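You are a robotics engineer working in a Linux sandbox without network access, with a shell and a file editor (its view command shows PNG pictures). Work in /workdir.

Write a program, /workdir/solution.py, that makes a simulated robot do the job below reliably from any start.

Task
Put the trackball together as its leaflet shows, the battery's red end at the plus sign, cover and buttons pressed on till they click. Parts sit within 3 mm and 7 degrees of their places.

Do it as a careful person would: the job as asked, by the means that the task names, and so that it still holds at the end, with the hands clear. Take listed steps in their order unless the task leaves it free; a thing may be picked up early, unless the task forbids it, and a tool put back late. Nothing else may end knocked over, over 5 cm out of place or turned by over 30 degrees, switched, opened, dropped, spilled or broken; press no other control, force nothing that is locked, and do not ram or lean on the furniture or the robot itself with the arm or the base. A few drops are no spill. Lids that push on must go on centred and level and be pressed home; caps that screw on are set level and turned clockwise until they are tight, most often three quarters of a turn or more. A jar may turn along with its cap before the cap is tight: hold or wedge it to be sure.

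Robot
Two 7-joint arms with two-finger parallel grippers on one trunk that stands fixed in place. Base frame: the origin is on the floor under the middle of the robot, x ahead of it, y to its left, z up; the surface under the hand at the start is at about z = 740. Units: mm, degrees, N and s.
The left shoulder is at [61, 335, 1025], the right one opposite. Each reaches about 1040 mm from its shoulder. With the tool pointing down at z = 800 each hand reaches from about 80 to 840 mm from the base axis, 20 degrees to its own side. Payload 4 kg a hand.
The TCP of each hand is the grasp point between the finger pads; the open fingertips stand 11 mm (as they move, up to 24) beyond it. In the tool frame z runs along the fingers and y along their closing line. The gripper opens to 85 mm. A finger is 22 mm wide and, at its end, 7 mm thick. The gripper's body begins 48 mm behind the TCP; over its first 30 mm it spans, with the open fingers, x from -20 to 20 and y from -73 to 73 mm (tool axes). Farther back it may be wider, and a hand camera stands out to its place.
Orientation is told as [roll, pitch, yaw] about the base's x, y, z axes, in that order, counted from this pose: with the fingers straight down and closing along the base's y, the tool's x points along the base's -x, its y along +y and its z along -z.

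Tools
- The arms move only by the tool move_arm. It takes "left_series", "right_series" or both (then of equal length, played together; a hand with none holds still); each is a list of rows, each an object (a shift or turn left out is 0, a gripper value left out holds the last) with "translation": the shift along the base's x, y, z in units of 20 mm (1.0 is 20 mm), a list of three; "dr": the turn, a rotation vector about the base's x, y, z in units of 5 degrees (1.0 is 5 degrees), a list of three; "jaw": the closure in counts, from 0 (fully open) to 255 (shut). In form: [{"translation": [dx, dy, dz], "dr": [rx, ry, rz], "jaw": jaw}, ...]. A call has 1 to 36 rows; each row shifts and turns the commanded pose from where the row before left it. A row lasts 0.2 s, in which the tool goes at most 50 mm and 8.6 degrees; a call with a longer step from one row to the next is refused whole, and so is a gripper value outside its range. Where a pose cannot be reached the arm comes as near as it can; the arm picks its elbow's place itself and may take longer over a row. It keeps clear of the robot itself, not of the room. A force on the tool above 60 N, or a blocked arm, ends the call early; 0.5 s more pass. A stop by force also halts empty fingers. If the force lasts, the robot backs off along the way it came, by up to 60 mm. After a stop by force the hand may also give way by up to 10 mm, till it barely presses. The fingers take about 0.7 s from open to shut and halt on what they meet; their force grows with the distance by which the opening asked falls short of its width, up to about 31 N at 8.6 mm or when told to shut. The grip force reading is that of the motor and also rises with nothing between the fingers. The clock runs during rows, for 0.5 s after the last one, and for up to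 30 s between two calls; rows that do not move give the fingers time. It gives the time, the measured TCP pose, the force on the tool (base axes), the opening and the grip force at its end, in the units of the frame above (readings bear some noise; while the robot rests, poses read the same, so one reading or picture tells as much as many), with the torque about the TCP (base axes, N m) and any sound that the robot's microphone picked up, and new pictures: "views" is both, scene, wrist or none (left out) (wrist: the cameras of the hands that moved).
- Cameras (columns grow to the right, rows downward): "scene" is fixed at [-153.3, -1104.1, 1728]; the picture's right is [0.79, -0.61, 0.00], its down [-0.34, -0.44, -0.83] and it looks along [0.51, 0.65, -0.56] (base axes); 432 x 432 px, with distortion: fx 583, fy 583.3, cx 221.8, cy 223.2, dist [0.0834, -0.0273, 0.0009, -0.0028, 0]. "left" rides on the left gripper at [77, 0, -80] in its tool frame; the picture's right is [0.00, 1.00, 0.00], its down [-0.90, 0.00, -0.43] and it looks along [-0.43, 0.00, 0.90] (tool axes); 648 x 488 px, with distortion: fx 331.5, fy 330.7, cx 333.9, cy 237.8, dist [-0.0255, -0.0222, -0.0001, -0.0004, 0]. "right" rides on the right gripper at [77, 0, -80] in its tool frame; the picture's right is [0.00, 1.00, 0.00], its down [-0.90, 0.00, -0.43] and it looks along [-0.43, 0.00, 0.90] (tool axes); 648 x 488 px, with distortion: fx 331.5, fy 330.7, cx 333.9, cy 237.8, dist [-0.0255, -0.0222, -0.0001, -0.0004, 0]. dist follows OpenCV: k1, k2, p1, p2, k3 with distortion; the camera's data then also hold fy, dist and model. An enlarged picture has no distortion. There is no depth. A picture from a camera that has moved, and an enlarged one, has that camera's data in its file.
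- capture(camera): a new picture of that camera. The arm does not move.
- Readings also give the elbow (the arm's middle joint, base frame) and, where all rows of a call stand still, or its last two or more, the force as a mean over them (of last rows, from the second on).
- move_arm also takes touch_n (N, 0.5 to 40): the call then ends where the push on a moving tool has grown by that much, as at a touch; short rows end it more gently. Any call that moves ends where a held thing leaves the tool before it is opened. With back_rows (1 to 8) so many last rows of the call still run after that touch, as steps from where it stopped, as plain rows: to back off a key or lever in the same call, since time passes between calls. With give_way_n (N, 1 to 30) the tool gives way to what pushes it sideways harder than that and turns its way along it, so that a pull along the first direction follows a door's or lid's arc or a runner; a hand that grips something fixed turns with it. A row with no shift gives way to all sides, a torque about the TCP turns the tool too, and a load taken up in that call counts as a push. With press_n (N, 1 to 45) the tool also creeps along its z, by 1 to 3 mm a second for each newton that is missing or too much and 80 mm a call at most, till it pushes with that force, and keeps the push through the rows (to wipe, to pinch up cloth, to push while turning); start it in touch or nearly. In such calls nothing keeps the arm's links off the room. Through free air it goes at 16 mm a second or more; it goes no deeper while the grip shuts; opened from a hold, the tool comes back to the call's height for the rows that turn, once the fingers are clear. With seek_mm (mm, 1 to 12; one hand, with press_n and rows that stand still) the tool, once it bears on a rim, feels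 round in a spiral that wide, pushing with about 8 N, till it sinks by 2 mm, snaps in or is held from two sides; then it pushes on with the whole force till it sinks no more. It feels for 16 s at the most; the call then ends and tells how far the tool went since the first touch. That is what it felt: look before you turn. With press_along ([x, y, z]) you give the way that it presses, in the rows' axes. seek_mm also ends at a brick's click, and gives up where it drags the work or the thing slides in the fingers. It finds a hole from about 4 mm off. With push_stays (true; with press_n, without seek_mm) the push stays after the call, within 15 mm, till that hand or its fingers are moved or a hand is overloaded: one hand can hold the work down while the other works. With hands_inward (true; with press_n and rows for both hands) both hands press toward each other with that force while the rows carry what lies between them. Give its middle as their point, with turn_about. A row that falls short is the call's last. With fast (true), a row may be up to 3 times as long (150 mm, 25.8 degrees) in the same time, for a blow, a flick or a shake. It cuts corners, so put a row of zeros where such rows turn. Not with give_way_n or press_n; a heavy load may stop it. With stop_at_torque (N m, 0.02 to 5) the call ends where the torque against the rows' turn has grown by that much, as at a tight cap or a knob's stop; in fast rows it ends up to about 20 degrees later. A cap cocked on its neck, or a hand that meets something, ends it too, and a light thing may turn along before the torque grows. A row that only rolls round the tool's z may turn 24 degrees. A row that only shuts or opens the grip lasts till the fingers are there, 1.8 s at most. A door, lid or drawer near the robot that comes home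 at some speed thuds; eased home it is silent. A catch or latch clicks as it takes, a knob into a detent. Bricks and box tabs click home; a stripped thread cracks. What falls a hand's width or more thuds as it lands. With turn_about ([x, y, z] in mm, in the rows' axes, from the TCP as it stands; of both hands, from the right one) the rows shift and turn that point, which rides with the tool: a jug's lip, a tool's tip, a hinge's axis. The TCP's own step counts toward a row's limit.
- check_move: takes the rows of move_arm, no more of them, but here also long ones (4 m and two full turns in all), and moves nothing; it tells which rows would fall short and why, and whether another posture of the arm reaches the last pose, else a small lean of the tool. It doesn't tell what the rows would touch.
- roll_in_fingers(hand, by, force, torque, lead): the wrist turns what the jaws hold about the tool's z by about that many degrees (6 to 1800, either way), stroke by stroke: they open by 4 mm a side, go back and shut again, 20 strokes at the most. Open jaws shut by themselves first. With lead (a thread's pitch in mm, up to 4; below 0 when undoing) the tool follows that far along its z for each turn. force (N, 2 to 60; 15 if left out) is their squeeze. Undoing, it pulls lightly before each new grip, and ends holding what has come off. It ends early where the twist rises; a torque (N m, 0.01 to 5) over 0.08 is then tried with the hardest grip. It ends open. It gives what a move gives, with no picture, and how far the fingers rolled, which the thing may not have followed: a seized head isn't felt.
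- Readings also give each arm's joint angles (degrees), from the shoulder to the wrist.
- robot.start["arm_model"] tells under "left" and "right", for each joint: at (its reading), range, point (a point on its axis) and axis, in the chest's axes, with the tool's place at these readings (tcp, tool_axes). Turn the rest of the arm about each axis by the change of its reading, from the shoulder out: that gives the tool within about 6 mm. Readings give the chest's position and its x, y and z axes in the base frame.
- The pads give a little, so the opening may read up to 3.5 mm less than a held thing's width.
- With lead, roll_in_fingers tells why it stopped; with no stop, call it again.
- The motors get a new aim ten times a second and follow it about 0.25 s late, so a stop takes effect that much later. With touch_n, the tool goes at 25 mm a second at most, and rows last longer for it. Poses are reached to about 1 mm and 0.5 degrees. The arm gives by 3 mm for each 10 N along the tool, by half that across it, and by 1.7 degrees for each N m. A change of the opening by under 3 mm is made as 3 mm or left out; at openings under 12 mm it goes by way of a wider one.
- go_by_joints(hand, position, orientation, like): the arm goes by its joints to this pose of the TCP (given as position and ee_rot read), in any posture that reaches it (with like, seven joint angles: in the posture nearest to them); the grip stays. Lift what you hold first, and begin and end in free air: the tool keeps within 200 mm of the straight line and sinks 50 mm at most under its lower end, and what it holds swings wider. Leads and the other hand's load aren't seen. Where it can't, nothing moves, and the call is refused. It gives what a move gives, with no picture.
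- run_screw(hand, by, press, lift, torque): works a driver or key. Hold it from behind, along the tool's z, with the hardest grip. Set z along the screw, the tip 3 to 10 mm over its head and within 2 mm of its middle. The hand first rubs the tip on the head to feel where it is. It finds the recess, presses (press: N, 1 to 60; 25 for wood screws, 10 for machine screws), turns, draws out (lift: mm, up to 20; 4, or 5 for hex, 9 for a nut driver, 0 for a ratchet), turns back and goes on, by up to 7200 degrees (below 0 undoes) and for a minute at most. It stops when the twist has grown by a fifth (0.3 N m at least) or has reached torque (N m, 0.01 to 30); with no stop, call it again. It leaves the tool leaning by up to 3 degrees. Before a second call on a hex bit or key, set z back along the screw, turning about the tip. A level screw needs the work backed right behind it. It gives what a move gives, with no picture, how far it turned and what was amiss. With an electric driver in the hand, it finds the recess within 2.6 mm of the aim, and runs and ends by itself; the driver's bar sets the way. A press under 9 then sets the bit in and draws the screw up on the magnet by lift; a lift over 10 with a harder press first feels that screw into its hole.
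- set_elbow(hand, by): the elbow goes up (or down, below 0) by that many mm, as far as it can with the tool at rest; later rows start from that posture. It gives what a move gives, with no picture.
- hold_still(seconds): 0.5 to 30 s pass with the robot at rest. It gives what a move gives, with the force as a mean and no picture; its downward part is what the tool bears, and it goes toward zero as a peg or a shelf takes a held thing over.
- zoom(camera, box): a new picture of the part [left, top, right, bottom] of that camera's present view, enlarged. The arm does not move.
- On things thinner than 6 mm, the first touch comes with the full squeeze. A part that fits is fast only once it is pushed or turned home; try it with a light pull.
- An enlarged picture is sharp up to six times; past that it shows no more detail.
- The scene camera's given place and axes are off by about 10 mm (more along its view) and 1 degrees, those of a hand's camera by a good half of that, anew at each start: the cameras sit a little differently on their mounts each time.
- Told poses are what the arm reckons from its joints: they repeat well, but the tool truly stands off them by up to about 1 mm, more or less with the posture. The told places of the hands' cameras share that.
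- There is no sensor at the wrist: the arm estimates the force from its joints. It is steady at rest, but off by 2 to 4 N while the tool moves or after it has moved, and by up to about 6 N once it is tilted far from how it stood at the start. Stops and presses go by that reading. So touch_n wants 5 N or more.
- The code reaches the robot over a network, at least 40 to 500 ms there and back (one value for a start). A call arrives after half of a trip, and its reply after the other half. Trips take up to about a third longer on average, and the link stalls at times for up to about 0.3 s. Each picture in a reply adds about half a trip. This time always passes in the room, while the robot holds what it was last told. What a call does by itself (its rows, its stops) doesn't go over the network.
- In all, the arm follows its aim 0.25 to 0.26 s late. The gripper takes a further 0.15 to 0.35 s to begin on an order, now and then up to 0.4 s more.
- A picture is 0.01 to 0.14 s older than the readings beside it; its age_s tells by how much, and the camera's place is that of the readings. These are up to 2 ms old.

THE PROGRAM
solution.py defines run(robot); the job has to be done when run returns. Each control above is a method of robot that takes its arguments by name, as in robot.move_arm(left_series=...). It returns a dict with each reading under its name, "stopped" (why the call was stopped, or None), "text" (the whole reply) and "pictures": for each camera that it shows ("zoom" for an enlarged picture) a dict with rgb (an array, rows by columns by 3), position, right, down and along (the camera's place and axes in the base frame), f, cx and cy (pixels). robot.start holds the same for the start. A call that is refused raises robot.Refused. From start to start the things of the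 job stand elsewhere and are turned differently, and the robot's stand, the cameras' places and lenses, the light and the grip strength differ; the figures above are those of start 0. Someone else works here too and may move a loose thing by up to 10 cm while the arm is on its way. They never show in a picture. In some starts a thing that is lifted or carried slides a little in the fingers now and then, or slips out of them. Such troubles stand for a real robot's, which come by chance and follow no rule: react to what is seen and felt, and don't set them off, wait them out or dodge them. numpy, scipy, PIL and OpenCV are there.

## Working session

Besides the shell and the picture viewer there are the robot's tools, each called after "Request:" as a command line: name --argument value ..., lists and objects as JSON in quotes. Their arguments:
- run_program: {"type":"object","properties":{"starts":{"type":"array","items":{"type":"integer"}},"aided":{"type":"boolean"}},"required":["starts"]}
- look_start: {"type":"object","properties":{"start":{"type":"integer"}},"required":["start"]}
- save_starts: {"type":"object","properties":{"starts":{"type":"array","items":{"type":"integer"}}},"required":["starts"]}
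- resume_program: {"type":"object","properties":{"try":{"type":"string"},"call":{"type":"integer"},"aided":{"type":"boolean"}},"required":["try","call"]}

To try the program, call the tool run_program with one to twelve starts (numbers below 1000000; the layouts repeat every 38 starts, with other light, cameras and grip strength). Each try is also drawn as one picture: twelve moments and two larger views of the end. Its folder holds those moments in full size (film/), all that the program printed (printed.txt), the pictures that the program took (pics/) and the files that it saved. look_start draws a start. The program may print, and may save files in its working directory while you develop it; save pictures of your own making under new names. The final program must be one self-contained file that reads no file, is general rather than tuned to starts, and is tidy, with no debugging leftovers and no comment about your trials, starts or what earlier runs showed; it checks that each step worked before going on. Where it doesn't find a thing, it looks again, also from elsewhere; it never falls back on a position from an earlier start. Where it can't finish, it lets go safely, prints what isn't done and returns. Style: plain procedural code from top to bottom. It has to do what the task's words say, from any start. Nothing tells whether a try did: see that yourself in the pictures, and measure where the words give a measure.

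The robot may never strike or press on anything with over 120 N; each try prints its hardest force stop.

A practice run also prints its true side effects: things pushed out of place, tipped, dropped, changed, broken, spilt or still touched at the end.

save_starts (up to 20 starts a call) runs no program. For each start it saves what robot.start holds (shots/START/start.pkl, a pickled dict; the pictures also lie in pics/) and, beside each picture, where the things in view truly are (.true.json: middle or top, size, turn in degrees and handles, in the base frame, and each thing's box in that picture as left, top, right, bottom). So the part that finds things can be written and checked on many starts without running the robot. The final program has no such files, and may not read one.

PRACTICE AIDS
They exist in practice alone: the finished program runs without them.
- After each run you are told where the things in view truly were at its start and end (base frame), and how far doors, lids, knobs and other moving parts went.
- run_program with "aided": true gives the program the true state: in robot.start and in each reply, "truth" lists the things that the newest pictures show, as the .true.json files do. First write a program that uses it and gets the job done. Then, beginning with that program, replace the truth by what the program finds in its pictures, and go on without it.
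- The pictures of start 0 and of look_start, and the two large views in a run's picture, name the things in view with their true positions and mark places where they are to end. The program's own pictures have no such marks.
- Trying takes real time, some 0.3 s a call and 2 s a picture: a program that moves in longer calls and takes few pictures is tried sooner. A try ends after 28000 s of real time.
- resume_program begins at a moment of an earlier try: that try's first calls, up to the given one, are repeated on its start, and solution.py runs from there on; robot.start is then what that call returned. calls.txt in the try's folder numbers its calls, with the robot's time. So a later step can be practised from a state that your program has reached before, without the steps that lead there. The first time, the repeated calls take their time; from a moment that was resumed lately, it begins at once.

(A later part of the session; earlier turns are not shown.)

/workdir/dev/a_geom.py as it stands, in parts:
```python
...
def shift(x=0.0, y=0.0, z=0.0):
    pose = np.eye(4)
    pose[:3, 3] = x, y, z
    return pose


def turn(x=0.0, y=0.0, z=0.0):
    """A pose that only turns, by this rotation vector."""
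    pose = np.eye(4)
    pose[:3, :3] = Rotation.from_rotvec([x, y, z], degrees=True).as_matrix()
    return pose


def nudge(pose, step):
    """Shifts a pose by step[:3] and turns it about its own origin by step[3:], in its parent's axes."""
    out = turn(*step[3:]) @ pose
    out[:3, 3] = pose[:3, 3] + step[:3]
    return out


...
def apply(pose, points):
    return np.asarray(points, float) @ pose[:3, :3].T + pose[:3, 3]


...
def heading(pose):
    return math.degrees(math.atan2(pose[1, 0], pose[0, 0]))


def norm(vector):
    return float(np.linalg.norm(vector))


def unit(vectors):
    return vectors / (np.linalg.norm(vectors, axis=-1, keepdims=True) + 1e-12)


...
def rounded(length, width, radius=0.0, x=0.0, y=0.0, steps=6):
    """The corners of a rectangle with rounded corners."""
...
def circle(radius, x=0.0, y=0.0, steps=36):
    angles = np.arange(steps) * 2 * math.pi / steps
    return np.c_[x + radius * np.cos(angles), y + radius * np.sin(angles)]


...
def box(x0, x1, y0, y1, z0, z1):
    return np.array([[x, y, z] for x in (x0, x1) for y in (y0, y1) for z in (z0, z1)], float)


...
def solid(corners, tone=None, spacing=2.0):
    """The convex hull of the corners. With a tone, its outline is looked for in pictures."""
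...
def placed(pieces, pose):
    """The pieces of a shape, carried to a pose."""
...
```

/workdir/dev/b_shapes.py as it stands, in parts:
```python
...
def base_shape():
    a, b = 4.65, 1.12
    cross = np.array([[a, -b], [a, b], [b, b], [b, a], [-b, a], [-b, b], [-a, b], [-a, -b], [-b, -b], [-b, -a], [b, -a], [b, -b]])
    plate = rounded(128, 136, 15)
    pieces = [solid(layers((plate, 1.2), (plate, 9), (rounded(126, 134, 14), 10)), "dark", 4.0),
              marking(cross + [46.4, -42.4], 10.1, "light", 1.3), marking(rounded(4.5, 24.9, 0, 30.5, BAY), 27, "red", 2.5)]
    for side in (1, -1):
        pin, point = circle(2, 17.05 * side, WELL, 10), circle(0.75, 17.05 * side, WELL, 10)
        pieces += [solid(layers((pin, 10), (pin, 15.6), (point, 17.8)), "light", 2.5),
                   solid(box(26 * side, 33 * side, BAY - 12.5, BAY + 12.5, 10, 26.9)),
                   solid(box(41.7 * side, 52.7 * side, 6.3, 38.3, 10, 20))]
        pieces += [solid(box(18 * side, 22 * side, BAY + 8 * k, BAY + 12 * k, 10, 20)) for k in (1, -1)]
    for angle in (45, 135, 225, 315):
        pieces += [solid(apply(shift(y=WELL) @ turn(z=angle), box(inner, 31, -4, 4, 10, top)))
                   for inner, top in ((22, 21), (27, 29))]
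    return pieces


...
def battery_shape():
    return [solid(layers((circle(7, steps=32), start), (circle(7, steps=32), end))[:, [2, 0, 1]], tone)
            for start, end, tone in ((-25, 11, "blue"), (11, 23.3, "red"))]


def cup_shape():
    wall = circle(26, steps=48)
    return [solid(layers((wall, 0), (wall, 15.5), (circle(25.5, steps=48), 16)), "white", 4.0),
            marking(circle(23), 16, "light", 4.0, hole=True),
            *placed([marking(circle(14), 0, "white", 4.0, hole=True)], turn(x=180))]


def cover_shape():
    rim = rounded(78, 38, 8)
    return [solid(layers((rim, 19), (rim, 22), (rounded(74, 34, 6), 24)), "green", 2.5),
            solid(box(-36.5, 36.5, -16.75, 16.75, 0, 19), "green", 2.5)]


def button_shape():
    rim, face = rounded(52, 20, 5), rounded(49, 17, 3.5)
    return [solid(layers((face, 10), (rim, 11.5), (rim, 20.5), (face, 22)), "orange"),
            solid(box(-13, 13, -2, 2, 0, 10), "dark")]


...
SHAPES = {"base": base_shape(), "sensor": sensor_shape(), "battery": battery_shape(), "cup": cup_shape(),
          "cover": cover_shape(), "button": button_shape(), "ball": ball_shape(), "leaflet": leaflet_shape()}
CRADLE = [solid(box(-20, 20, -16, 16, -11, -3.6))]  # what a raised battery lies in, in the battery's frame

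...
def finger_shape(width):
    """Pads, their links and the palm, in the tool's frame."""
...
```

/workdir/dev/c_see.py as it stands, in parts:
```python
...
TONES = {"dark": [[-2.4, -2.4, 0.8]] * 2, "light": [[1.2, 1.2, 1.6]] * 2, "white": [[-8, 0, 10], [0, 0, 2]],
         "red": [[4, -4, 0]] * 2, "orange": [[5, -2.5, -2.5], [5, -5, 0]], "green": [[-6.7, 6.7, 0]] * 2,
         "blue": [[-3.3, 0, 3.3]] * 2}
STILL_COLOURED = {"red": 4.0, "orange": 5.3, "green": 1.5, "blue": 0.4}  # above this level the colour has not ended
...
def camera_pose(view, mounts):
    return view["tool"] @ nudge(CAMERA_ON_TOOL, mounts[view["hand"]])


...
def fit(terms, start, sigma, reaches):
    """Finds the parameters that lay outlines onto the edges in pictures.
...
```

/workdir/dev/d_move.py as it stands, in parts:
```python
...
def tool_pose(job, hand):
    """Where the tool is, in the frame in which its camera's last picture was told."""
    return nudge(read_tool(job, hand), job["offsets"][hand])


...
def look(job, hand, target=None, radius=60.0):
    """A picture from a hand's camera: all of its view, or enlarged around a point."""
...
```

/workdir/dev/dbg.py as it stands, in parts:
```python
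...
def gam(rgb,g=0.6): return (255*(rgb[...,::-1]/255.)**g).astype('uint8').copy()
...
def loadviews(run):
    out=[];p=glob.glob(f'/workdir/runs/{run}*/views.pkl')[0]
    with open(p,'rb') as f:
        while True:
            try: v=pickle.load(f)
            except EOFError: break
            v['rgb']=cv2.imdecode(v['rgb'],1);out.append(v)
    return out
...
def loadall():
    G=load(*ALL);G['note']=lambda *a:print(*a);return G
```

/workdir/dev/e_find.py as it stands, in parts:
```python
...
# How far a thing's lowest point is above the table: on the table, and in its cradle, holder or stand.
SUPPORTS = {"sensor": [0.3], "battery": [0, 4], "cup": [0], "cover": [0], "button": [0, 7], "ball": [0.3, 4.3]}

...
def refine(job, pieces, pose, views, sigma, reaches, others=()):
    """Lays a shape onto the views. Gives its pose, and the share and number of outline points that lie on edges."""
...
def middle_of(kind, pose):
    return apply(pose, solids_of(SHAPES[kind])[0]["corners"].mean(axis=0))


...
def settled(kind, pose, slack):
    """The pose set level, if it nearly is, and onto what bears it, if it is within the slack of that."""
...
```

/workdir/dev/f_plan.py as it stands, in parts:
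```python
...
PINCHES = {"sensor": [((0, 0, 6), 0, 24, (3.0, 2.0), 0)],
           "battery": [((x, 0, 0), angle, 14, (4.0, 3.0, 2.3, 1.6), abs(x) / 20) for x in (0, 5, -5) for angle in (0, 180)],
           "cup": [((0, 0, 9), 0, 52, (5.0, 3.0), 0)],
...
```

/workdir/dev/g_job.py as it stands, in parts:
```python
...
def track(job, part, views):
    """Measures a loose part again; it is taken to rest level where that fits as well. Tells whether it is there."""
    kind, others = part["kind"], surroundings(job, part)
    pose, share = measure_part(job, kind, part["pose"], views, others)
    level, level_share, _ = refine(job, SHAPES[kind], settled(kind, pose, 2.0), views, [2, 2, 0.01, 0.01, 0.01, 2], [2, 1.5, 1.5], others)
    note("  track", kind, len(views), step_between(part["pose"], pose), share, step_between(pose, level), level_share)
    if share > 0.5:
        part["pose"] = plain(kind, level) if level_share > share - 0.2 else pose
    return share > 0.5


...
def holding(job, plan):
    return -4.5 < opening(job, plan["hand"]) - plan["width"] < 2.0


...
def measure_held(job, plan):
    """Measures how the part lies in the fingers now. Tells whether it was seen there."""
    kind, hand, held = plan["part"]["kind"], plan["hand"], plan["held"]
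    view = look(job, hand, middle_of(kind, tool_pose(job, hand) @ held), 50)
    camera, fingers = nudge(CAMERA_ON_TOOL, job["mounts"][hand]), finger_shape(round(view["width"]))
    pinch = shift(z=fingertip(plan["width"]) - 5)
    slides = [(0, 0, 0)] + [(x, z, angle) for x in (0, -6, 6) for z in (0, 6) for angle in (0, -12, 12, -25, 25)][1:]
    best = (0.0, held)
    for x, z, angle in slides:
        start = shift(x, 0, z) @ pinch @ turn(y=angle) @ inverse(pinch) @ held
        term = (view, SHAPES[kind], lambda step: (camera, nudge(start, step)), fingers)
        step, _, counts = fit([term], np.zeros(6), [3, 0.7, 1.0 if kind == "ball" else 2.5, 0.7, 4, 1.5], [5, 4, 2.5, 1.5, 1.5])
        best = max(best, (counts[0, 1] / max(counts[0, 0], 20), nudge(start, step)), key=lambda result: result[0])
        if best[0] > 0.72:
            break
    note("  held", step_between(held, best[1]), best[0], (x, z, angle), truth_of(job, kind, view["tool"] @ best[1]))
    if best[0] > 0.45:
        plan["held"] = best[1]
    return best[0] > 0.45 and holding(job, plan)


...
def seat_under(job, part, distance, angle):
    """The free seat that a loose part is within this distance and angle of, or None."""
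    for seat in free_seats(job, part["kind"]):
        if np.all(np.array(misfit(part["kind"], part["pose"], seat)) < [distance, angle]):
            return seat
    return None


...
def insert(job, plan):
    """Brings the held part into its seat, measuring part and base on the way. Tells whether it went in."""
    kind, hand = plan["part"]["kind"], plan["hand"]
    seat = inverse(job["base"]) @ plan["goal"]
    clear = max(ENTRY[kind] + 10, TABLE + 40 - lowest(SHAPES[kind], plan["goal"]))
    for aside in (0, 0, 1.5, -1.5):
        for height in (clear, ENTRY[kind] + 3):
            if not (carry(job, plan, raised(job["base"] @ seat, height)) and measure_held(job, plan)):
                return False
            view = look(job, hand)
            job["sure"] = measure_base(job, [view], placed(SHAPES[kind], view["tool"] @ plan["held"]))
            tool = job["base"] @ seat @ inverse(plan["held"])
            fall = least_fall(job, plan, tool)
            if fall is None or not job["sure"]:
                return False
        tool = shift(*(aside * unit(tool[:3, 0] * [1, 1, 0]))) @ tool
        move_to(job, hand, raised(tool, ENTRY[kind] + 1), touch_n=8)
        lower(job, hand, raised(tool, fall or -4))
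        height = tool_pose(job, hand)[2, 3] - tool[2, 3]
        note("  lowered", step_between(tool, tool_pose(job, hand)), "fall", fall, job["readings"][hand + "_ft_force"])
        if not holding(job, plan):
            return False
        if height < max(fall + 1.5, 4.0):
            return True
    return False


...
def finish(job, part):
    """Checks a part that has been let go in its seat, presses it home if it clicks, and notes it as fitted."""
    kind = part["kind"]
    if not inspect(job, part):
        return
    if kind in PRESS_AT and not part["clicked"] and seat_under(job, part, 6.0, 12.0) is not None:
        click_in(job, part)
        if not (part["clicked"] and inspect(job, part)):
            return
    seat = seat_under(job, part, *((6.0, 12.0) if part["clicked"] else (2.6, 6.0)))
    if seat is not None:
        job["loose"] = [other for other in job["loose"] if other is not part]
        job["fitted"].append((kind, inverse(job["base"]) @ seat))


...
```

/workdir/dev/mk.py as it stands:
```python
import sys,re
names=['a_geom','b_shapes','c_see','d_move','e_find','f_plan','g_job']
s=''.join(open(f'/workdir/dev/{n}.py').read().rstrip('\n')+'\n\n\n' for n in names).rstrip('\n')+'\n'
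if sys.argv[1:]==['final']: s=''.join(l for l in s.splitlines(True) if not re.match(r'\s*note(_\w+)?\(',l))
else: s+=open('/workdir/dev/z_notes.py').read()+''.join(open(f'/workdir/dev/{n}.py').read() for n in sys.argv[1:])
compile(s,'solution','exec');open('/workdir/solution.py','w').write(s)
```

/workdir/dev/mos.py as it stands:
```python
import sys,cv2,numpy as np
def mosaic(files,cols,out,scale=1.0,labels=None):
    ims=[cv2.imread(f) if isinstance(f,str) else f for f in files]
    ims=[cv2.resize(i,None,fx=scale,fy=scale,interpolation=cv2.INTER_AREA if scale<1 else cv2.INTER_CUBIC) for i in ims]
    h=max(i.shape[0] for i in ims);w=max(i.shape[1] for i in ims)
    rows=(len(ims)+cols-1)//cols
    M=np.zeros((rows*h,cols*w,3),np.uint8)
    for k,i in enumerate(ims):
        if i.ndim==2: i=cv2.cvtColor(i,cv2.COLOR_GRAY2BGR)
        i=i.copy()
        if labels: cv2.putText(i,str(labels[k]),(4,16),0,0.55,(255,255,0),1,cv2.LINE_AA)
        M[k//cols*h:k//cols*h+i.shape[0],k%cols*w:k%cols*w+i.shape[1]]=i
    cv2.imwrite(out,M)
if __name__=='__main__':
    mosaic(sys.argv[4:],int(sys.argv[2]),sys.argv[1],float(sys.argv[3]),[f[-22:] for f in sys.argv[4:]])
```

View /tmp/a.png

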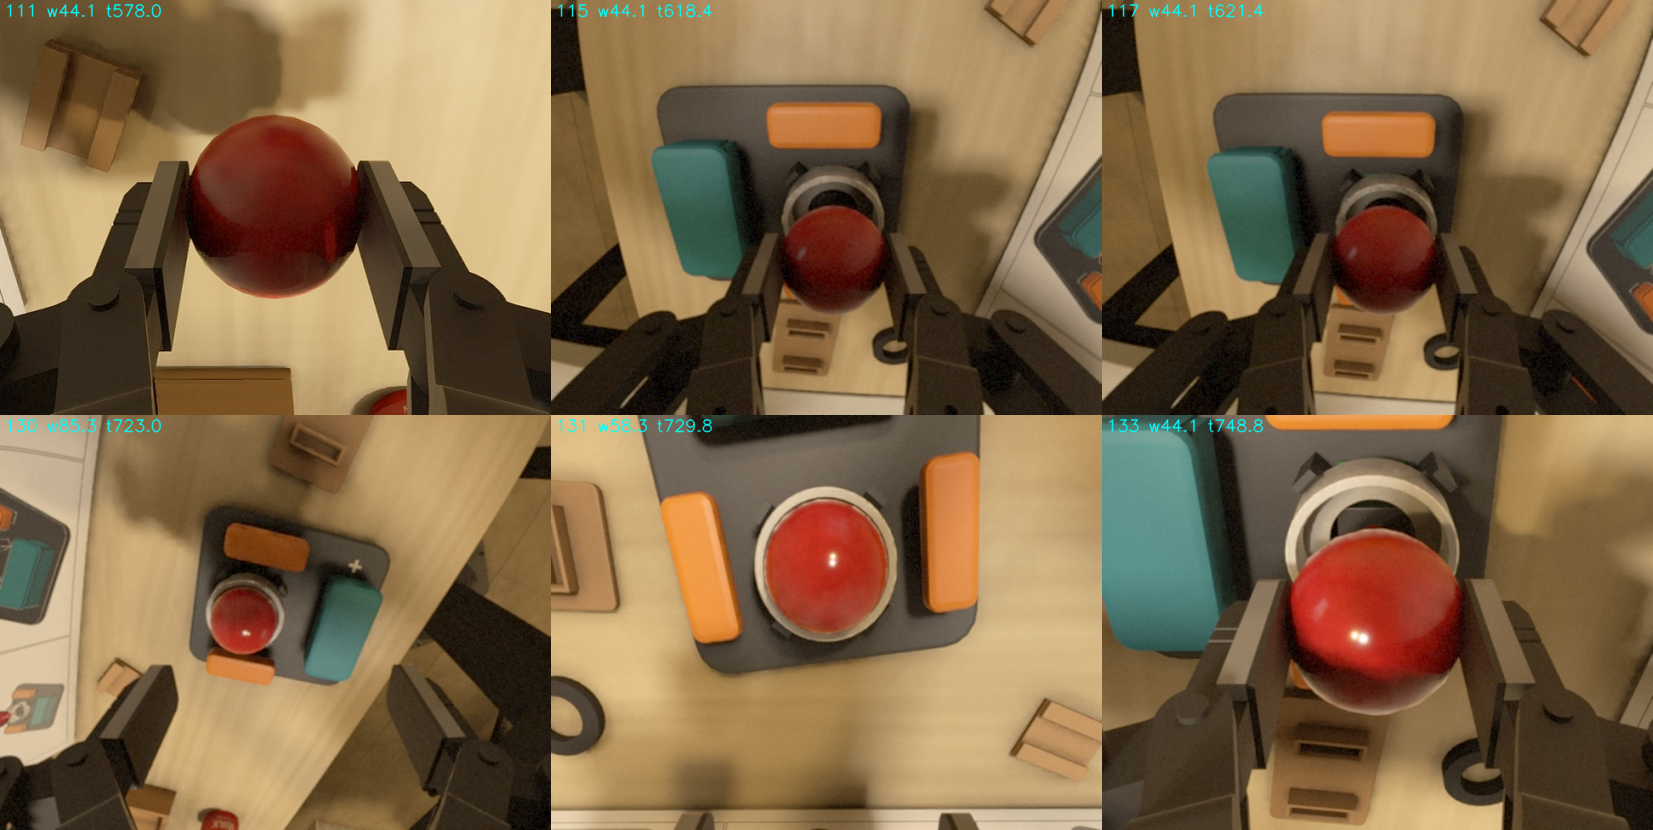

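```bash
cd /workdir/dev; cat > w2.py <<'E'
from dbg import *
G=loadall();globals().update({k:v for k,v in G.items() if k[0]!='_'})
np.set_printoptions(linewidth=250)
for run,k,x0,y0 in [('020_start2',53,220,121),('020_start1',67,230,115),('020_start1',89,400,138)]:
    v=loadviews(run)[k];im=v['rgb'].astype(float)
    p=im[y0:y0+22,x0-12:x0+12].mean(1);L=np.log(p+8);L2=np.log(p+2)
    print(run,k);print(np.c_[p.round(),L[:,2]-L[:,0],L2[:,2]-L2[:,0]].T.round(2))
V=loadviews('020_start2');v=V[53]
a=cv2.resize(gam(v['rgb'][100:170,60:400],0.5),None,fx=4,fy=4,interpolation=cv2.INTER_CUBIC)
v=loadviews('020_start1')[89]
b=cv2.resize(gam(v['rgb'][120:190,290:630],0.4),None,fx=4,fy=4,interpolation=cv2.INTER_CUBIC)
cv2.imwrite('/tmp/a.png',np.vstack([a,b]))
E
python3 w2.py
```

```text
020_start2 53
[[130.   123.   105.    76.    41.    36.    33.    29.    34.    32.    26.    32.    37.    38.    40.    48.    62.    61.    60.    60.    58.    57.  ]
 [102.    96.    83.    59.    29.    27.    24.    20.    26.    24.    20.    27.    31.    33.    34.    41.    55.    54.    54.    53.    52.    51.  ]
 [ 63.    61.    53.    37.    14.    15.    15.    11.    16.    14.    11.    19.    25.    26.    27.    33.    47.    44.    44.    44.    43.    42.  ]
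 [ -0.66  -0.64  -0.62  -0.63  -0.8   -0.62  -0.57  -0.65  -0.58  -0.6   -0.61  -0.4   -0.31  -0.3   -0.3   -0.29  -0.25  -0.27  -0.28  -0.27  -0.27  -0.27]
 [ -0.71  -0.68  -0.67  -0.7   -0.99  -0.77  -0.71  -0.85  -0.72  -0.76  -0.8   -0.49  -0.36  -0.36  -0.35  -0.34  -0.28  -0.3   -0.31  -0.3   -0.3   -0.3 ]]
020_start1 67
[[115.    95.    71.    56.    48.    44.    37.    32.    32.    34.    38.    46.    55.    60.    60.    60.    60.    61.    60.    60.    60.    60.  ]
 [ 88.    72.    53.    41.    36.    33.    28.    24.    26.    28.    31.    39.    47.    50.    51.    51.    51.    52.    51.    51.    51.    51.  ]
 [ 56.    44.    31.    24.    22.    20.    17.    16.    18.    21.    24.    30.    38.    40.    40.    40.    40.    40.    40.    40.    40.    40.  ]
 [ -0.66  -0.68  -0.7   -0.67  -0.64  -0.6   -0.57  -0.52  -0.42  -0.38  -0.37  -0.35  -0.33  -0.34  -0.35  -0.35  -0.35  -0.36  -0.35  -0.35  -0.35  -0.35]
 [ -0.7   -0.74  -0.79  -0.78  -0.75  -0.71  -0.7   -0.65  -0.52  -0.46  -0.44  -0.4   -0.37  -0.38  -0.39  -0.39  -0.39  -0.4   -0.39  -0.39  -0.4   -0.39]]
020_start1 89
[[21.   18.   16.   14.   12.   11.   10.   14.   16.    9.    8.    8.    8.    8.    8.    7.    7.    6.    6.    6.    7.    6.  ]
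 [13.   10.    9.    8.    7.    6.    5.   10.   12.    6.    5.    5.    6.    6.    6.    5.    5.    5.    5.    4.    5.    5.  ]
 [ 4.    3.    3.    2.    2.    2.    0.    5.    8.    2.    3.    3.    3.    4.    4.    3.    3.    3.    3.    3.    3.    3.  ]
 [-0.88 -0.86 -0.8  -0.75 -0.71 -0.69 -0.74 -0.54 -0.43 -0.5  -0.41 -0.35 -0.35 -0.33 -0.29 -0.29 -0.29 -0.29 -0.29 -0.29 -0.28 -0.28]
 [-1.34 -1.39 -1.31 -1.29 -1.26 -1.28 -1.56 -0.85 -0.62 -0.94 -0.77 -0.64 -0.64 -0.59 -0.51 -0.53 -0.57 -0.56 -0.56 -0.57 -0.54 -0.55]]
```

View /tmp/a.png

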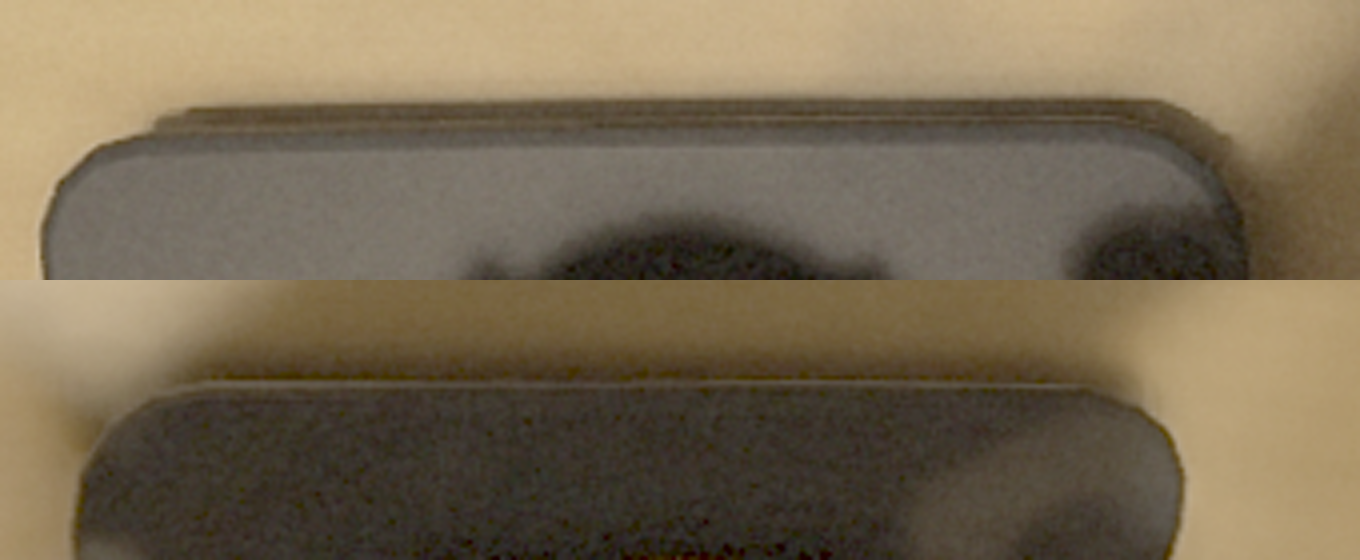

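```bash
cd /workdir/dev; cat > w3.py <<'E'
from dbg import *
import sys,re
G=loadall();globals().update({k:v for k,v in G.items() if k[0]!='_'})
Z={'sensor':[740],'battery':[747,751],'cup':[740],'cover':[740],'button':[740,747],'ball':[762]}
res={}
for run in sys.argv[1:]:
    V=loadviews(run)
    for l in open(glob.glob(f'/workdir/runs/{run}*/notes.txt')[0]):
        m=re.search(r'v(\d+)\s+pick at \[(.*?)\] (\S+) open',l)
        if m:
            k=int(m[1]);p=np.array(m[2].split(),float)
            part=min(V[k-1]['loose'],key=lambda q:norm(q['pose'][:3,3]-p));kind=part['kind']
            T=min(V[k-1]['truth'],key=lambda t:norm(np.array(t['centre'])-p-[0,0,5])+99*(t['name'].split()[-1] not in (kind,'board')))
            z=T['centre'][2] if kind in('ball','battery') else T['foot_top_z'][0]
            if z>770 or (T['tilt']>2 and kind not in('ball','battery')): continue
            P=shift(p[0],p[1],z)@turn(z=float(m[3]))
            for v in V[k-2:k]:
                cam=camera_pose(v,v['mounts'])
                f=lambda s:(cam,nudge(P,np.r_[s[:2],0,0,0,s[2]])@np.diag([1+s[3]/100,1+s[4]/100,1+(s[3]/100 if kind=='ball' else s[4]/100 if kind=='battery' else 0),1]))
                s,_,c=fit([(v,SHAPES[kind],f,placed(finger_shape(round(v['width'])),v['tool']))],np.zeros(5),[3,3,3,5,5],[3,2,1.5,1.5,1])
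                res.setdefault(kind,[]).append(np.r_[s[3:],c[0,1]/c[0,0]])
for k,r in res.items(): r=np.array(r);print(k,len(r),'median',np.median(r,0),'sd',r.std(0));print('   ',r[:,:2].T.round(1).tolist())
E
python3 w3.py 020_start1 020_start2
```

```text
sensor 4 median [-0.26 -0.61  0.88] sd [0.26 0.52 0.05]
    [[-0.1, -0.5, 0.1, -0.4], [-0.5, -0.8, 0.5, -0.8]]
battery 8 median [0.32 2.97 0.91] sd [0.27 1.12 0.07]
    [[0.2, 0.5, 0.1, 0.9, 0.3, 0.4, 0.5, 0.0], [3.0, 4.2, 5.4, 1.7, 3.0, 3.8, 2.2, 2.6]]
cup 4 median [1.9  1.45 0.88] sd [0.4  0.56 0.02]
    [[1.9, 2.3, 1.2, 1.9], [1.5, 2.2, 0.6, 1.4]]
cover 4 median [ 0.41 -0.9   0.98] sd [1.19 0.23 0.03]
    [[-0.6, 2.3, -0.4, 1.2], [-1.3, -0.9, -0.9, -0.7]]
button 8 median [-1.04 -1.57  1.  ] sd [0.46 1.29 0.04]
    [[0.0, -1.5, -1.2, -0.9, -0.8, -1.2, -0.7, -1.5], [1.6, -0.9, 0.2, -1.9, -2.2, -2.4, -1.2, -1.9]]
ball 14 median [-0.03 -0.31  0.92] sd [1.09 0.64 0.1 ]
    [[-1.0, 0.1, -1.1, 1.4, -0.2, 2.0, -0.5, 1.8, -0.9, 1.5, -0.9, 1.4, -0.2, 0.6], [-0.5, 0.5, -1.4, -0.3, -0.7, 0.4, -0.5, 0.2, -0.7, -0.0, -0.5, -0.2, -0.3, 1.3]]
```

```bash
cd /workdir/dev; python3 - <<'E'
import re
s=open('b_shapes.py').read()
s=s.replace("circle(7, steps=32), start), (circle(7, steps=32), end)","circle(7.2, steps=32), start), (circle(7.2, steps=32), end)")
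s=s.replace("wall = circle(26, steps=48)","wall = circle(26.4, steps=48)").replace("circle(25.5, steps=48)","circle(25.9, steps=48)")
s=s.replace("rim = rounded(78, 38, 8)","rim = rounded(78, 37.7, 8)").replace("rounded(74, 34, 6), 24","rounded(74, 33.7, 6), 24")
s=s.replace("rounded(52, 20, 5), rounded(49, 17, 3.5)","rounded(51.5, 19.7, 5), rounded(48.5, 16.7, 3.5)")
s=s.replace("-11, -3.6)","-11, -3)")
s=s.replace('(rounded(126, 134, 14), 10)), "dark", 4.0)','(rounded(126, 134, 14), 10)), "grey", 4.0)')
open('b_shapes.py','w').write(s)
s=open('c_see.py').read()
s=s.replace('"blue": [[-3.3, 0, 3.3]] * 2}','"blue": [[-3.3, 0, 3.3]] * 2, "grey": [[-2.4, -2.4, 0.8]] * 2}')
open('c_see.py','w').write(s)
s=open('f_plan.py').read()
s=s.replace("(4.0, 3.0, 2.3, 1.6)","(4.0, 2.3)")
open('f_plan.py','w').write(s)
s=open('e_find.py').read()
s=s.replace('"battery": [0, 4],','"battery": [-0.2, 3.8],')
open('e_find.py','w').write(s)
E
cat > w4.py <<'E'
from dbg import *
import sys,re
G=loadall();globals().update({k:v for k,v in G.items() if k[0]!='_'})
DATA=[]
for run in sys.argv[1:]:
    V=loadviews(run)
    for l in open(glob.glob(f'/workdir/runs/{run}*/notes.txt')[0]):
        m=re.search(r'v(\d+)\s+base \[(.*?)\] (\S+) (\d+)$',l)
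        if m and int(m[1])>14:
            k=int(m[1])-1;v=V[k]
            if v['width']>80: DATA.append((run,k-1,V[k-1]))
            DATA.append((run,k,v))
def est(v,reaches):
    job={'mounts':v['mounts']}
    oth=[piece for kind,pose in v['fitted'] for piece in placed(SHAPES[kind],v['base']@pose)]
    if v['width']<80: oth+=[solid(apply(v['tool'],box(-40,40,-v['width']/2,v['width']/2,10,50)))]
    else: oth+=[piece for p in v['loose'] for piece in placed(SHAPES[p['kind']],p['pose'])]
    pose=refine(job,SHAPES['base'],v['base'],[v],[3,3,0.3,0.1,0.1,2],[6,4],oth)[0]
    pose,sh,n=refine(job,SHAPES['base'],pose,[v],[2,2,0.3,0.1,0.1,1],[2,1,1],oth)
    return np.r_[pose[:2,3],heading(pose),sh,n]
for name,t in {'lum':[[-2.4,-2.4,.8]]*2,'chroma4':[[-4,0,4]]*2,'chroma6':[[-6,0,6]]*2,'mix':[[-4,-1,4.5]]*2,'mix2':[[-4,-1.5,4.5]]*2}.items():
    TONES['grey']=t;R={}
    for run,k,v in DATA: R.setdefault((run,v['hand']),[]).append(est(v,0))
    print(name)
    for key,r in R.items():
        r=np.array(r);d=r[:,:3]-np.median(r[:,:3],0)
        print('  ',key,len(r),'med',np.median(r,0),'rms',np.sqrt((d**2).mean(0)),'max',abs(d).max(0),'minshare',r[:,3].min().round(2))
E
python3 w4.py 020_start1 020_start2
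```

```text
lum
   ('020_start1', 'left') 46 med [535.44 -54.31 -82.48   0.96 104.  ] rms [0.88 0.64 0.4 ] max [2.06 1.95 2.47] minshare 0.58
   ('020_start1', 'right') 16 med [536.05 -55.08 -82.55   0.9   70.  ] rms [1.05 0.26 0.22] max [1.39 0.39 0.4 ] minshare 0.8
   ('020_start2', 'left') 24 med [624.01   1.3  -83.73   1.   133.5 ] rms [0.56 0.18 0.09] max [2.4  0.49 0.36] minshare 0.66
   ('020_start2', 'right') 16 med [626.15   0.42 -83.92   0.9   69.  ] rms [1.2  0.27 0.1 ] max [1.51 0.61 0.2 ] minshare 0.86
chroma4
   ('020_start1', 'left') 46 med [535.28 -54.25 -82.45   0.89  91.  ] rms [0.4  0.64 0.22] max [0.85 2.61 0.74] minshare 0.69
   ('020_start1', 'right') 16 med [534.75 -55.37 -82.53   0.9   68.5 ] rms [0.27 0.27 0.26] max [0.7  0.57 0.59] minshare 0.79
   ('020_start2', 'left') 24 med [623.98   1.28 -83.76   0.95 127.5 ] rms [0.3  0.43 0.1 ] max [0.83 1.28 0.19] minshare 0.8
   ('020_start2', 'right') 16 med [624.63   0.11 -83.97   0.95  73.5 ] rms [0.48 0.49 0.16] max [0.76 1.87 0.41] minshare 0.8
chroma6
   ('020_start1', 'left') 46 med [535.22 -54.31 -82.47   0.95  97.  ] rms [0.4  0.61 0.17] max [0.94 2.59 0.47] minshare 0.74
   ('020_start1', 'right') 16 med [534.83 -55.46 -82.58   0.94  71.  ] rms [0.27 0.19 0.22] max [0.64 0.42 0.51] minshare 0.88
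   ('020_start2', 'left') 24 med [623.98   1.29 -83.76   0.97 132.5 ] rms [0.31 0.44 0.07] max [0.82 1.31 0.14] minshare 0.85
   ('020_start2', 'right') 16 med [624.59   0.11 -83.93   0.99  75.  ] rms [0.48 0.49 0.09] max [0.7  1.88 0.28] minshare 0.8
mix
   ('020_start1', 'left') 46 med [535.23 -54.3  -82.51   0.95  99.  ] rms [0.34 0.53 0.17] max [0.86 1.71 0.49] minshare 0.74
   ('020_start1', 'right') 16 med [534.78 -55.35 -82.48   0.93  69.5 ] rms [0.27 0.13 0.23] max [0.63 0.29 0.46] minshare 0.78
   ('020_start2', 'left') 24 med [623.96   1.31 -83.76   0.98 131.5 ] rms [0.29 0.28 0.06] max [0.8  0.45 0.15] minshare 0.84
   ('020_start2', 'right') 16 med [624.73   0.18 -83.97   0.98  75.  ] rms [0.44 0.23 0.08] max [0.74 0.83 0.21] minshare 0.83
mix2
   ('020_start1', 'left') 46 med [535.23 -54.32 -82.52   0.96 101.5 ] rms [0.3  0.5  0.15] max [0.82 1.63 0.4 ] minshare 0.8
   ('020_start1', 'right') 16 med [534.69 -55.38 -82.44   0.89  67.5 ] rms [0.39 0.21 0.34] max [0.69 0.51 0.68] minshare 0.67
   ('020_start2', 'left') 24 med [623.95   1.32 -83.74   0.98 132.5 ] rms [0.28 0.26 0.07] max [0.81 0.44 0.14] minshare 0.86
   ('020_start2', 'right') 16 med [624.81   0.19 -83.94   0.98  74.  ] rms [0.74 0.27 0.08] max [2.48 0.79 0.15] minshare 0.75
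```

```bash
cd /workdir/dev; python3 - <<'E'
s=open('c_see.py').read()
s=s.replace('"grey": [[-2.4, -2.4, 0.8]] * 2}','"grey": [[-4, -1, 4.5]] * 2}')
open('c_see.py','w').write(s)
s=open('g_job.py').read()
s=s.replace("settled(kind, pose, 2.0), views","settled(kind, pose, 4.5), views")
s=s.replace('''    view = look(job, hand, middle_of(kind, tool_pose(job, hand) @ held), 50)
''','''    if kind == "ball":  # too glossy to measure from so near, and the cup guides it
        return holding(job, plan)
    view = look(job, hand, middle_of(kind, tool_pose(job, hand) @ held), 50)
''').replace('1.0 if kind == "ball" else 2.5','2.5')
s=s.replace("for aside in (0, 0, 1.5, -1.5):","for aside in ((0, 0), (-1.5, 0), (1.5, 0), (0, 1.5), (0, -1.5)):")
s=s.replace("tool = shift(*(aside * unit(tool[:3, 0] * [1, 1, 0]))) @ tool","tool = shift(*(unit(tool[:2, :2].T).T @ aside)) @ tool")
s=s.replace('''seat_under(job, part, *((6.0, 12.0) if part["clicked"] else (2.6, 6.0)))''','''seat_under(job, part, *((6.0, 12.0) if part["clicked"] or kind == "ball" else (2.6, 6.0)))''')
open('g_job.py','w').write(s)
E
python3 mk.py
cat > n.sh <<'E'
#!/bin/bash
# compact notes of a run
grep -vE "candidate|stopped in row|heard: snap|  down |  closed " /workdir/runs/$1*/notes.txt | cut -c1-${2:-200}
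E
chmod +x n.sh
```

```text
(no output)
```

Request:
run_program --starts '[0,10,6,13,5]' --aided true

```text
start 0: the program ran to its end; ended at 483 s after 185 calls; force stops 0; side effects: none; picture: runs/021_start0/film.png
truly, at the start (base frame, mm): trackball base middle [655.0, -89.0, 754.0], turned -86.0 degrees; sensor board middle [579.0, 111.0, 745.0], turned -96.0 degrees; blue battery middle [737.0, 30.0, 751.0], turned -95.0 degrees; bearing cup middle [655.0, 107.0, 748.0], turned -82.0 degrees; trackball ball middle [725.0, -242.0, 766.0], turned -92.0 degrees; palm cover middle [538.0, -265.0, 752.0], turned -86.0 degrees; click button middle [661.0, -213.0, 758.0], turned -90.0 degrees; click button middle [596.0, -230.0, 751.0], turned 5.0 degrees; red spring box middle [501.0, -435.0, 758.0], turned -85.0 degrees; green damper box middle [596.0, -435.0, 758.0], turned -93.0 degrees; yellow switch box middle [406.0, -435.0, 758.0], turned -98.0 degrees; purple cable box middle [491.0, -545.0, 758.0], turned -96.0 degrees; button holder middle [661.0, -235.0, 747.0], turned -90.0 degrees; wax tin middle [601.0, 205.0, 758.0], turned -90.0 degrees; orange stabiliser box middle [586.0, -545.0, 758.0], turned -87.0 degrees; teal keycap box middle [396.0, -545.0, 758.0], turned -86.0 degrees
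truly, at the end (base frame, mm): trackball base middle [655.0, -89.0, 754.0], turned -86.0 degrees; sensor board middle [636.0, -12.0, 745.0], turned 4.0 degrees; blue battery middle [737.0, 30.0, 751.0], turned -95.0 degrees; bearing cup middle [655.0, 107.0, 748.0], turned -82.0 degrees; trackball ball middle [725.0, -242.0, 766.0], turned -92.0 degrees; palm cover middle [538.0, -265.0, 752.0], turned -86.0 degrees; click button middle [661.0, -213.0, 758.0], turned -90.0 degrees; click button middle [596.0, -230.0, 751.0], turned 5.0 degrees; yellow switch box middle [406.0, -435.0, 758.0], turned -98.0 degrees; teal keycap box middle [396.0, -545.0, 758.0], turned -86.0 degrees; red spring box middle [501.0, -435.0, 758.0], turned -85.0 degrees; purple cable box middle [491.0, -545.0, 758.0], turned -96.0 degrees; green damper box middle [596.0, -435.0, 758.0], turned -93.0 degrees; orange stabiliser box middle [586.0, -545.0, 758.0], turned -87.0 degrees; polish bottle middle [601.0, 345.0, 793.0], turned -90.0 degrees; brown carton left bottom flap middle [391.0, -725.0, 748.0], turned to 0.0 degrees (shut 90.0, open 0.0)
truly, parts that move: brown carton left bottom flap turns from 90 (shut) to 0 (open) degrees: 0 at the start, 0 to 0 on the way, 0 at the end
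105.9 SETBACK sensor
129.7 SETBACK sensor
161.9 SETBACK sensor
193.9 SETBACK sensor
227.1 SETBACK sensor
261.1 SETBACK sensor
295.1 SETBACK sensor
328.1 SETBACK sensor
361.3 SETBACK sensor
393.9 SETBACK sensor
428.4 SETBACK sensor
464.7 SETBACK sensor
Not fitted: sensor, battery, cup, cover, button, button, ball

start 10: the program ran to its end; ended at 657 s after 364 calls; force stops 0; side effects: none; picture: runs/021_start10/film.png
truly, at the start (base frame, mm): trackball base middle [630.0, 95.0, 754.0], turned -92.0 degrees; sensor board middle [508.0, 123.0, 745.0], turned 138.0 degrees; blue battery middle [632.0, 205.0, 747.0], turned 119.0 degrees; bearing cup middle [517.0, 216.0, 748.0], turned -17.0 degrees; trackball ball middle [689.0, -53.0, 766.0], turned -73.0 degrees; palm cover middle [514.0, -162.0, 752.0], turned -125.0 degrees; click button middle [567.0, -49.0, 750.0], turned 39.0 degrees; click button middle [601.0, -143.0, 750.0], turned 20.0 degrees; wax tin middle [551.0, 355.0, 758.0], turned -90.0 degrees; oil bottle middle [551.0, 428.0, 778.0], turned -90.0 degrees; card cradle middle [691.0, 200.0, 744.0], turned -90.0 degrees; polish bottle middle [551.0, 495.0, 793.0], turned -90.0 degrees; green damper box middle [546.0, -285.0, 758.0], turned -93.0 degrees; red spring box middle [451.0, -285.0, 758.0], turned -85.0 degrees; care box middle [751.0, 415.0, 755.0], turned -90.0 degrees; yellow switch box middle [356.0, -285.0, 758.0], turned -98.0 degrees
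truly, at the end (base frame, mm): trackball base middle [630.0, 94.0, 754.0], turned -92.0 degrees; sensor board middle [656.0, 93.0, 755.0], turned 88.0 degrees; bearing cup middle [656.0, 93.0, 769.0], turned 42.0 degrees; trackball ball middle [656.0, 93.0, 782.0], turned -77.0 degrees; palm cover middle [587.0, 96.0, 763.0], turned -92.0 degrees; click button middle [654.0, 141.0, 763.0], turned 87.0 degrees; click button middle [651.0, 47.0, 763.0], turned -92.0 degrees; teal keycap box middle [346.0, -395.0, 758.0], turned -86.0 degrees; purple cable box middle [441.0, -395.0, 758.0], turned -96.0 degrees; polish bottle middle [551.0, 495.0, 793.0], turned -90.0 degrees; brown carton left bottom flap middle [341.0, -575.0, 748.0], turned to 0.0 degrees (shut 90.0, open 0.0); brown carton left wall middle [426.0, -575.0, 748.0], turned to 2.0 degrees (shut 90.0, open 0.0); oil bottle middle [551.0, 428.0, 778.0], turned -90.0 degrees; orange stabiliser box middle [536.0, -395.0, 758.0], turned -87.0 degrees; brown carton front bottom flap middle [337.0, -610.0, 742.0], turned to 0.0 degrees (shut 90.0, open 0.0); brown carton middle [426.0, -610.0, 742.0], turned -90.0 degrees
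truly, parts that move: brown carton left bottom flap turns from 90 (shut) to 0 (open) degrees: 0 at the start, 0 to 0 on the way, 0 at the end; brown carton left wall turns from 90 (shut) to 0 (open) degrees: 2 at the start, 2 to 2 on the way, 2 at the end; brown carton front bottom flap turns from 90 (shut) to 0 (open) degrees: 0 at the start, 0 to 0 on the way, 0 at the end; brown carton left top flap turns from 90 (shut) to 0 (open) degrees: 0 at the start, 0 to 0 on the way, 0 at the end; brown carton front top flap turns from 90 (shut) to 0 (open) degrees: 0 at the start, 0 to 0 on the way, 0 at the end
140.6 SETBACK battery
378.5 SETBACK button
497.1 SETBACK button
560.8 SETBACK button
The trackball is assembled.

start 6: the program ran to its end; ended at 350 s after 209 calls; force stops 0; side effects: none; picture: runs/021_start6/film.png
truly, at the start (base frame, mm): trackball base middle [568.0, 170.0, 754.0], turned 19.0 degrees; sensor board middle [682.0, 322.0, 745.0], turned -141.0 degrees; blue battery middle [692.0, 137.0, 747.0], turned -163.0 degrees; bearing cup middle [516.0, 307.0, 748.0], turned 68.0 degrees; trackball ball middle [686.0, 8.0, 766.0], turned -97.0 degrees; palm cover middle [516.0, -13.0, 752.0], turned 174.0 degrees; click button middle [609.0, 20.0, 758.0], turned -80.0 degrees; click button middle [603.0, -56.0, 754.0], turned 7.0 degrees; green damper box middle [546.0, -235.0, 758.0], turned -93.0 degrees; red spring box middle [451.0, -235.0, 758.0], turned -85.0 degrees; wax tin middle [551.0, 405.0, 758.0], turned -90.0 degrees; yellow switch box middle [356.0, -235.0, 758.0], turned -98.0 degrees; button holder middle [613.0, -1.0, 747.0], turned -80.0 degrees; oil bottle middle [551.0, 478.0, 778.0], turned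 -90.0 degrees; orange stabiliser box middle [536.0, -345.0, 758.0], turned -87.0 degrees; purple cable box middle [441.0, -345.0, 758.0], turned -96.0 degrees
truly, at the end (base frame, mm): trackball base middle [569.0, 171.0, 754.0], turned 18.0 degrees; sensor board middle [560.0, 195.0, 755.0], turned 18.0 degrees; bearing cup middle [561.0, 196.0, 769.0], turned -121.0 degrees; trackball ball middle [561.0, 196.0, 782.0], turned -78.0 degrees; palm cover middle [582.0, 130.0, 763.0], turned -162.0 degrees; click button middle [607.0, 206.0, 763.0], turned 18.0 degrees; click button middle [517.0, 177.0, 763.0], turned -161.0 degrees; brown carton left bottom flap middle [341.0, -525.0, 748.0], turned to 0.0 degrees (shut 90.0, open 0.0); brown carton left wall middle [426.0, -525.0, 748.0], turned to 2.0 degrees (shut 90.0, open 0.0); teal keycap box middle [346.0, -345.0, 758.0], turned -86.0 degrees; purple cable box middle [441.0, -345.0, 758.0], turned -96.0 degrees; brown carton front bottom flap middle [337.0, -560.0, 742.0], turned to 0.0 degrees (shut 90.0, open 0.0); brown carton middle [426.0, -560.0, 742.0], turned -90.0 degrees; polish bottle middle [551.0, 545.0, 793.0], turned -90.0 degrees; oil bottle middle [551.0, 478.0, 778.0], turned -90.0 degrees; brown carton left top flap middle [511.0, -525.0, 748.0], turned to 0.0 degrees (shut 90.0, open 0.0)
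truly, parts that move: brown carton left bottom flap turns from 90 (shut) to 0 (open) degrees: 0 at the start, 0 to 0 on the way, 0 at the end; brown carton left wall turns from 90 (shut) to 0 (open) degrees: 2 at the start, 2 to 2 on the way, 2 at the end; brown carton front bottom flap turns from 90 (shut) to 0 (open) degrees: 0 at the start, 0 to 0 on the way, 0 at the end; brown carton left top flap turns from 90 (shut) to 0 (open) degrees: 0 at the start, 0 to 0 on the way, 0 at the end; brown carton front top flap turns from 90 (shut) to 0 (open) degrees: 0 at the start, 0 to 0 on the way, 0 at the end
The trackball is assembled.

start 13: the program ran to its end; ended at 281 s after 167 calls; force stops 0; side effects: tb sensor on the floor; picture: runs/021_start13/film.png
truly, at the start (base frame, mm): trackball base middle [703.0, 41.0, 754.0], turned 2.0 degrees; sensor board middle [599.0, 266.0, 745.0], turned 42.0 degrees; blue battery middle [683.0, 178.0, 747.0], turned 168.0 degrees; bearing cup middle [576.0, 139.0, 748.0], turned -86.0 degrees; trackball ball middle [728.0, -108.0, 766.0], turned -96.0 degrees; palm cover middle [577.0, -147.0, 752.0], turned -139.0 degrees; click button middle [580.0, -3.0, 751.0], turned 168.0 degrees; click button middle [643.0, -73.0, 757.0], turned 76.0 degrees; red spring box middle [501.0, -285.0, 758.0], turned -85.0 degrees; green damper box middle [596.0, -285.0, 758.0], turned -93.0 degrees; yellow switch box middle [406.0, -285.0, 758.0], turned -98.0 degrees; wax tin middle [601.0, 355.0, 758.0], turned -90.0 degrees; purple cable box middle [491.0, -395.0, 758.0], turned -96.0 degrees; orange stabiliser box middle [586.0, -395.0, 758.0], turned -87.0 degrees; card cradle middle [741.0,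 200.0, 744.0], turned -90.0 degrees; oil bottle middle [601.0, 428.0, 778.0], turned -90.0 degrees
truly, at the end (base frame, mm): trackball base middle [703.0, 41.0, 754.0], turned 2.0 degrees; sensor board middle [454.0, 168.0, 5.0], turned -39.0 degrees; blue battery middle [683.0, 178.0, 747.0], turned 168.0 degrees; bearing cup middle [576.0, 139.0, 748.0], turned -86.0 degrees; trackball ball middle [728.0, -108.0, 766.0], turned -96.0 degrees; palm cover middle [577.0, -147.0, 752.0], turned -139.0 degrees; click button middle [580.0, -3.0, 751.0], turned 168.0 degrees; click button middle [643.0, -73.0, 757.0], turned 76.0 degrees; teal keycap box middle [396.0, -395.0, 758.0], turned -86.0 degrees; brown carton left bottom flap middle [391.0, -575.0, 748.0], turned to 0.0 degrees (shut 90.0, open 0.0); purple cable box middle [491.0, -395.0, 758.0], turned -96.0 degrees; brown carton left wall middle [476.0, -575.0, 748.0], turned to 2.0 degrees (shut 90.0, open 0.0); brown carton front bottom flap middle [387.0, -610.0, 742.0], turned to 0.0 degrees (shut 90.0, open 0.0); polish bottle middle [601.0, 495.0, 793.0], turned -90.0 degrees; yellow switch box middle [406.0, -285.0, 758.0], turned -98.0 degrees; brown carton middle [476.0, -610.0, 742.0], turned -90.0 degrees
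truly, parts that move: brown carton left bottom flap turns from 90 (shut) to 0 (open) degrees: 0 at the start, 0 to 0 on the way, 0 at the end; brown carton left wall turns from 90 (shut) to 0 (open) degrees: 2 at the start, 2 to 2 on the way, 2 at the end; brown carton front bottom flap turns from 90 (shut) to 0 (open) degrees: 0 at the start, 0 to 0 on the way, 0 at the end; brown carton left top flap turns from 90 (shut) to 0 (open) degrees: 0 at the start, 0 to 0 on the way, 0 at the end
123.9 SETBACK sensor
125.5 SETBACK sensor
150.1 SETBACK sensor
202.1 SETBACK sensor
263.2 SETBACK sensor
Not fitted: sensor, battery, cup, cover, button, button, ball

start 5: the program ran to its end; ended at 590 s after 330 calls; force stops 0; side effects: none; picture: runs/021_start5/film.png
truly, at the start (base frame, mm): trackball base middle [545.0, 132.0, 754.0], turned -98.0 degrees; sensor board middle [585.0, 314.0, 745.0], turned 131.0 degrees; blue battery middle [521.0, 269.0, 747.0], turned -142.0 degrees; bearing cup middle [517.0, 334.0, 748.0], turned 175.0 degrees; trackball ball middle [641.0, -52.0, 766.0], turned -73.0 degrees; palm cover middle [483.0, -14.0, 752.0], turned -83.0 degrees; click button middle [569.0, 19.0, 758.0], turned -92.0 degrees; click button middle [560.0, -45.0, 757.0], turned -114.0 degrees; wax tin middle [501.0, 405.0, 758.0], turned -90.0 degrees; oil bottle middle [501.0, 478.0, 778.0], turned -90.0 degrees; card cradle middle [641.0, 250.0, 744.0], turned -90.0 degrees; polish bottle middle [501.0, 545.0, 793.0], turned -90.0 degrees; green damper box middle [496.0, -235.0, 758.0], turned -93.0 degrees; red spring box middle [401.0, -235.0, 758.0], turned -85.0 degrees; button holder middle [569.0, -3.0, 747.0], turned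 -92.0 degrees; care box middle [701.0, 465.0, 755.0], turned -90.0 degrees
truly, at the end (base frame, mm): trackball base middle [545.0, 132.0, 754.0], turned -98.0 degrees; sensor board middle [571.0, 129.0, 755.0], turned 82.0 degrees; bearing cup middle [571.0, 129.0, 769.0], turned 155.0 degrees; trackball ball middle [571.0, 129.0, 782.0], turned 85.0 degrees; palm cover middle [503.0, 138.0, 763.0], turned 82.0 degrees; click button middle [561.0, 82.0, 763.0], turned -97.0 degrees; click button middle [573.0, 175.0, 763.0], turned -98.0 degrees; oil bottle middle [501.0, 478.0, 778.0], turned -90.0 degrees; brown carton left wall middle [376.0, -525.0, 748.0], turned to 2.0 degrees (shut 90.0, open 0.0); brown carton left top flap middle [461.0, -525.0, 748.0], turned to 0.0 degrees (shut 90.0, open 0.0); purple cable box middle [391.0, -345.0, 758.0], turned -96.0 degrees; brown carton left bottom flap middle [291.0, -525.0, 748.0], turned to 0.0 degrees (shut 90.0, open 0.0); brown carton middle [376.0, -560.0, 742.0], turned -90.0 degrees; wax tin middle [501.0, 405.0, 758.0], turned -90.0 degrees; teal keycap box middle [296.0, -345.0, 758.0], turned -86.0 degrees; brown carton front top flap middle [465.0, -560.0, 742.0], turned to 0.0 degrees (shut 90.0, open 0.0)
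truly, parts that move: brown carton left wall turns from 90 (shut) to 0 (open) degrees: 2 at the start, 2 to 2 on the way, 2 at the end; brown carton left top flap turns from 90 (shut) to 0 (open) degrees: 0 at the start, 0 to 0 on the way, 0 at the end; brown carton left bottom flap turns from 90 (shut) to 0 (open) degrees: 0 at the start, 0 to 0 on the way, 0 at the end; brown carton front top flap turns from 90 (shut) to 0 (open) degrees: 0 at the start, 0 to 0 on the way, 0 at the end
84.8 SETBACK sensor
324.4 SETBACK button
356.8 SETBACK button
390.7 SETBACK button
423.7 SETBACK button
The trackball is assembled.
```

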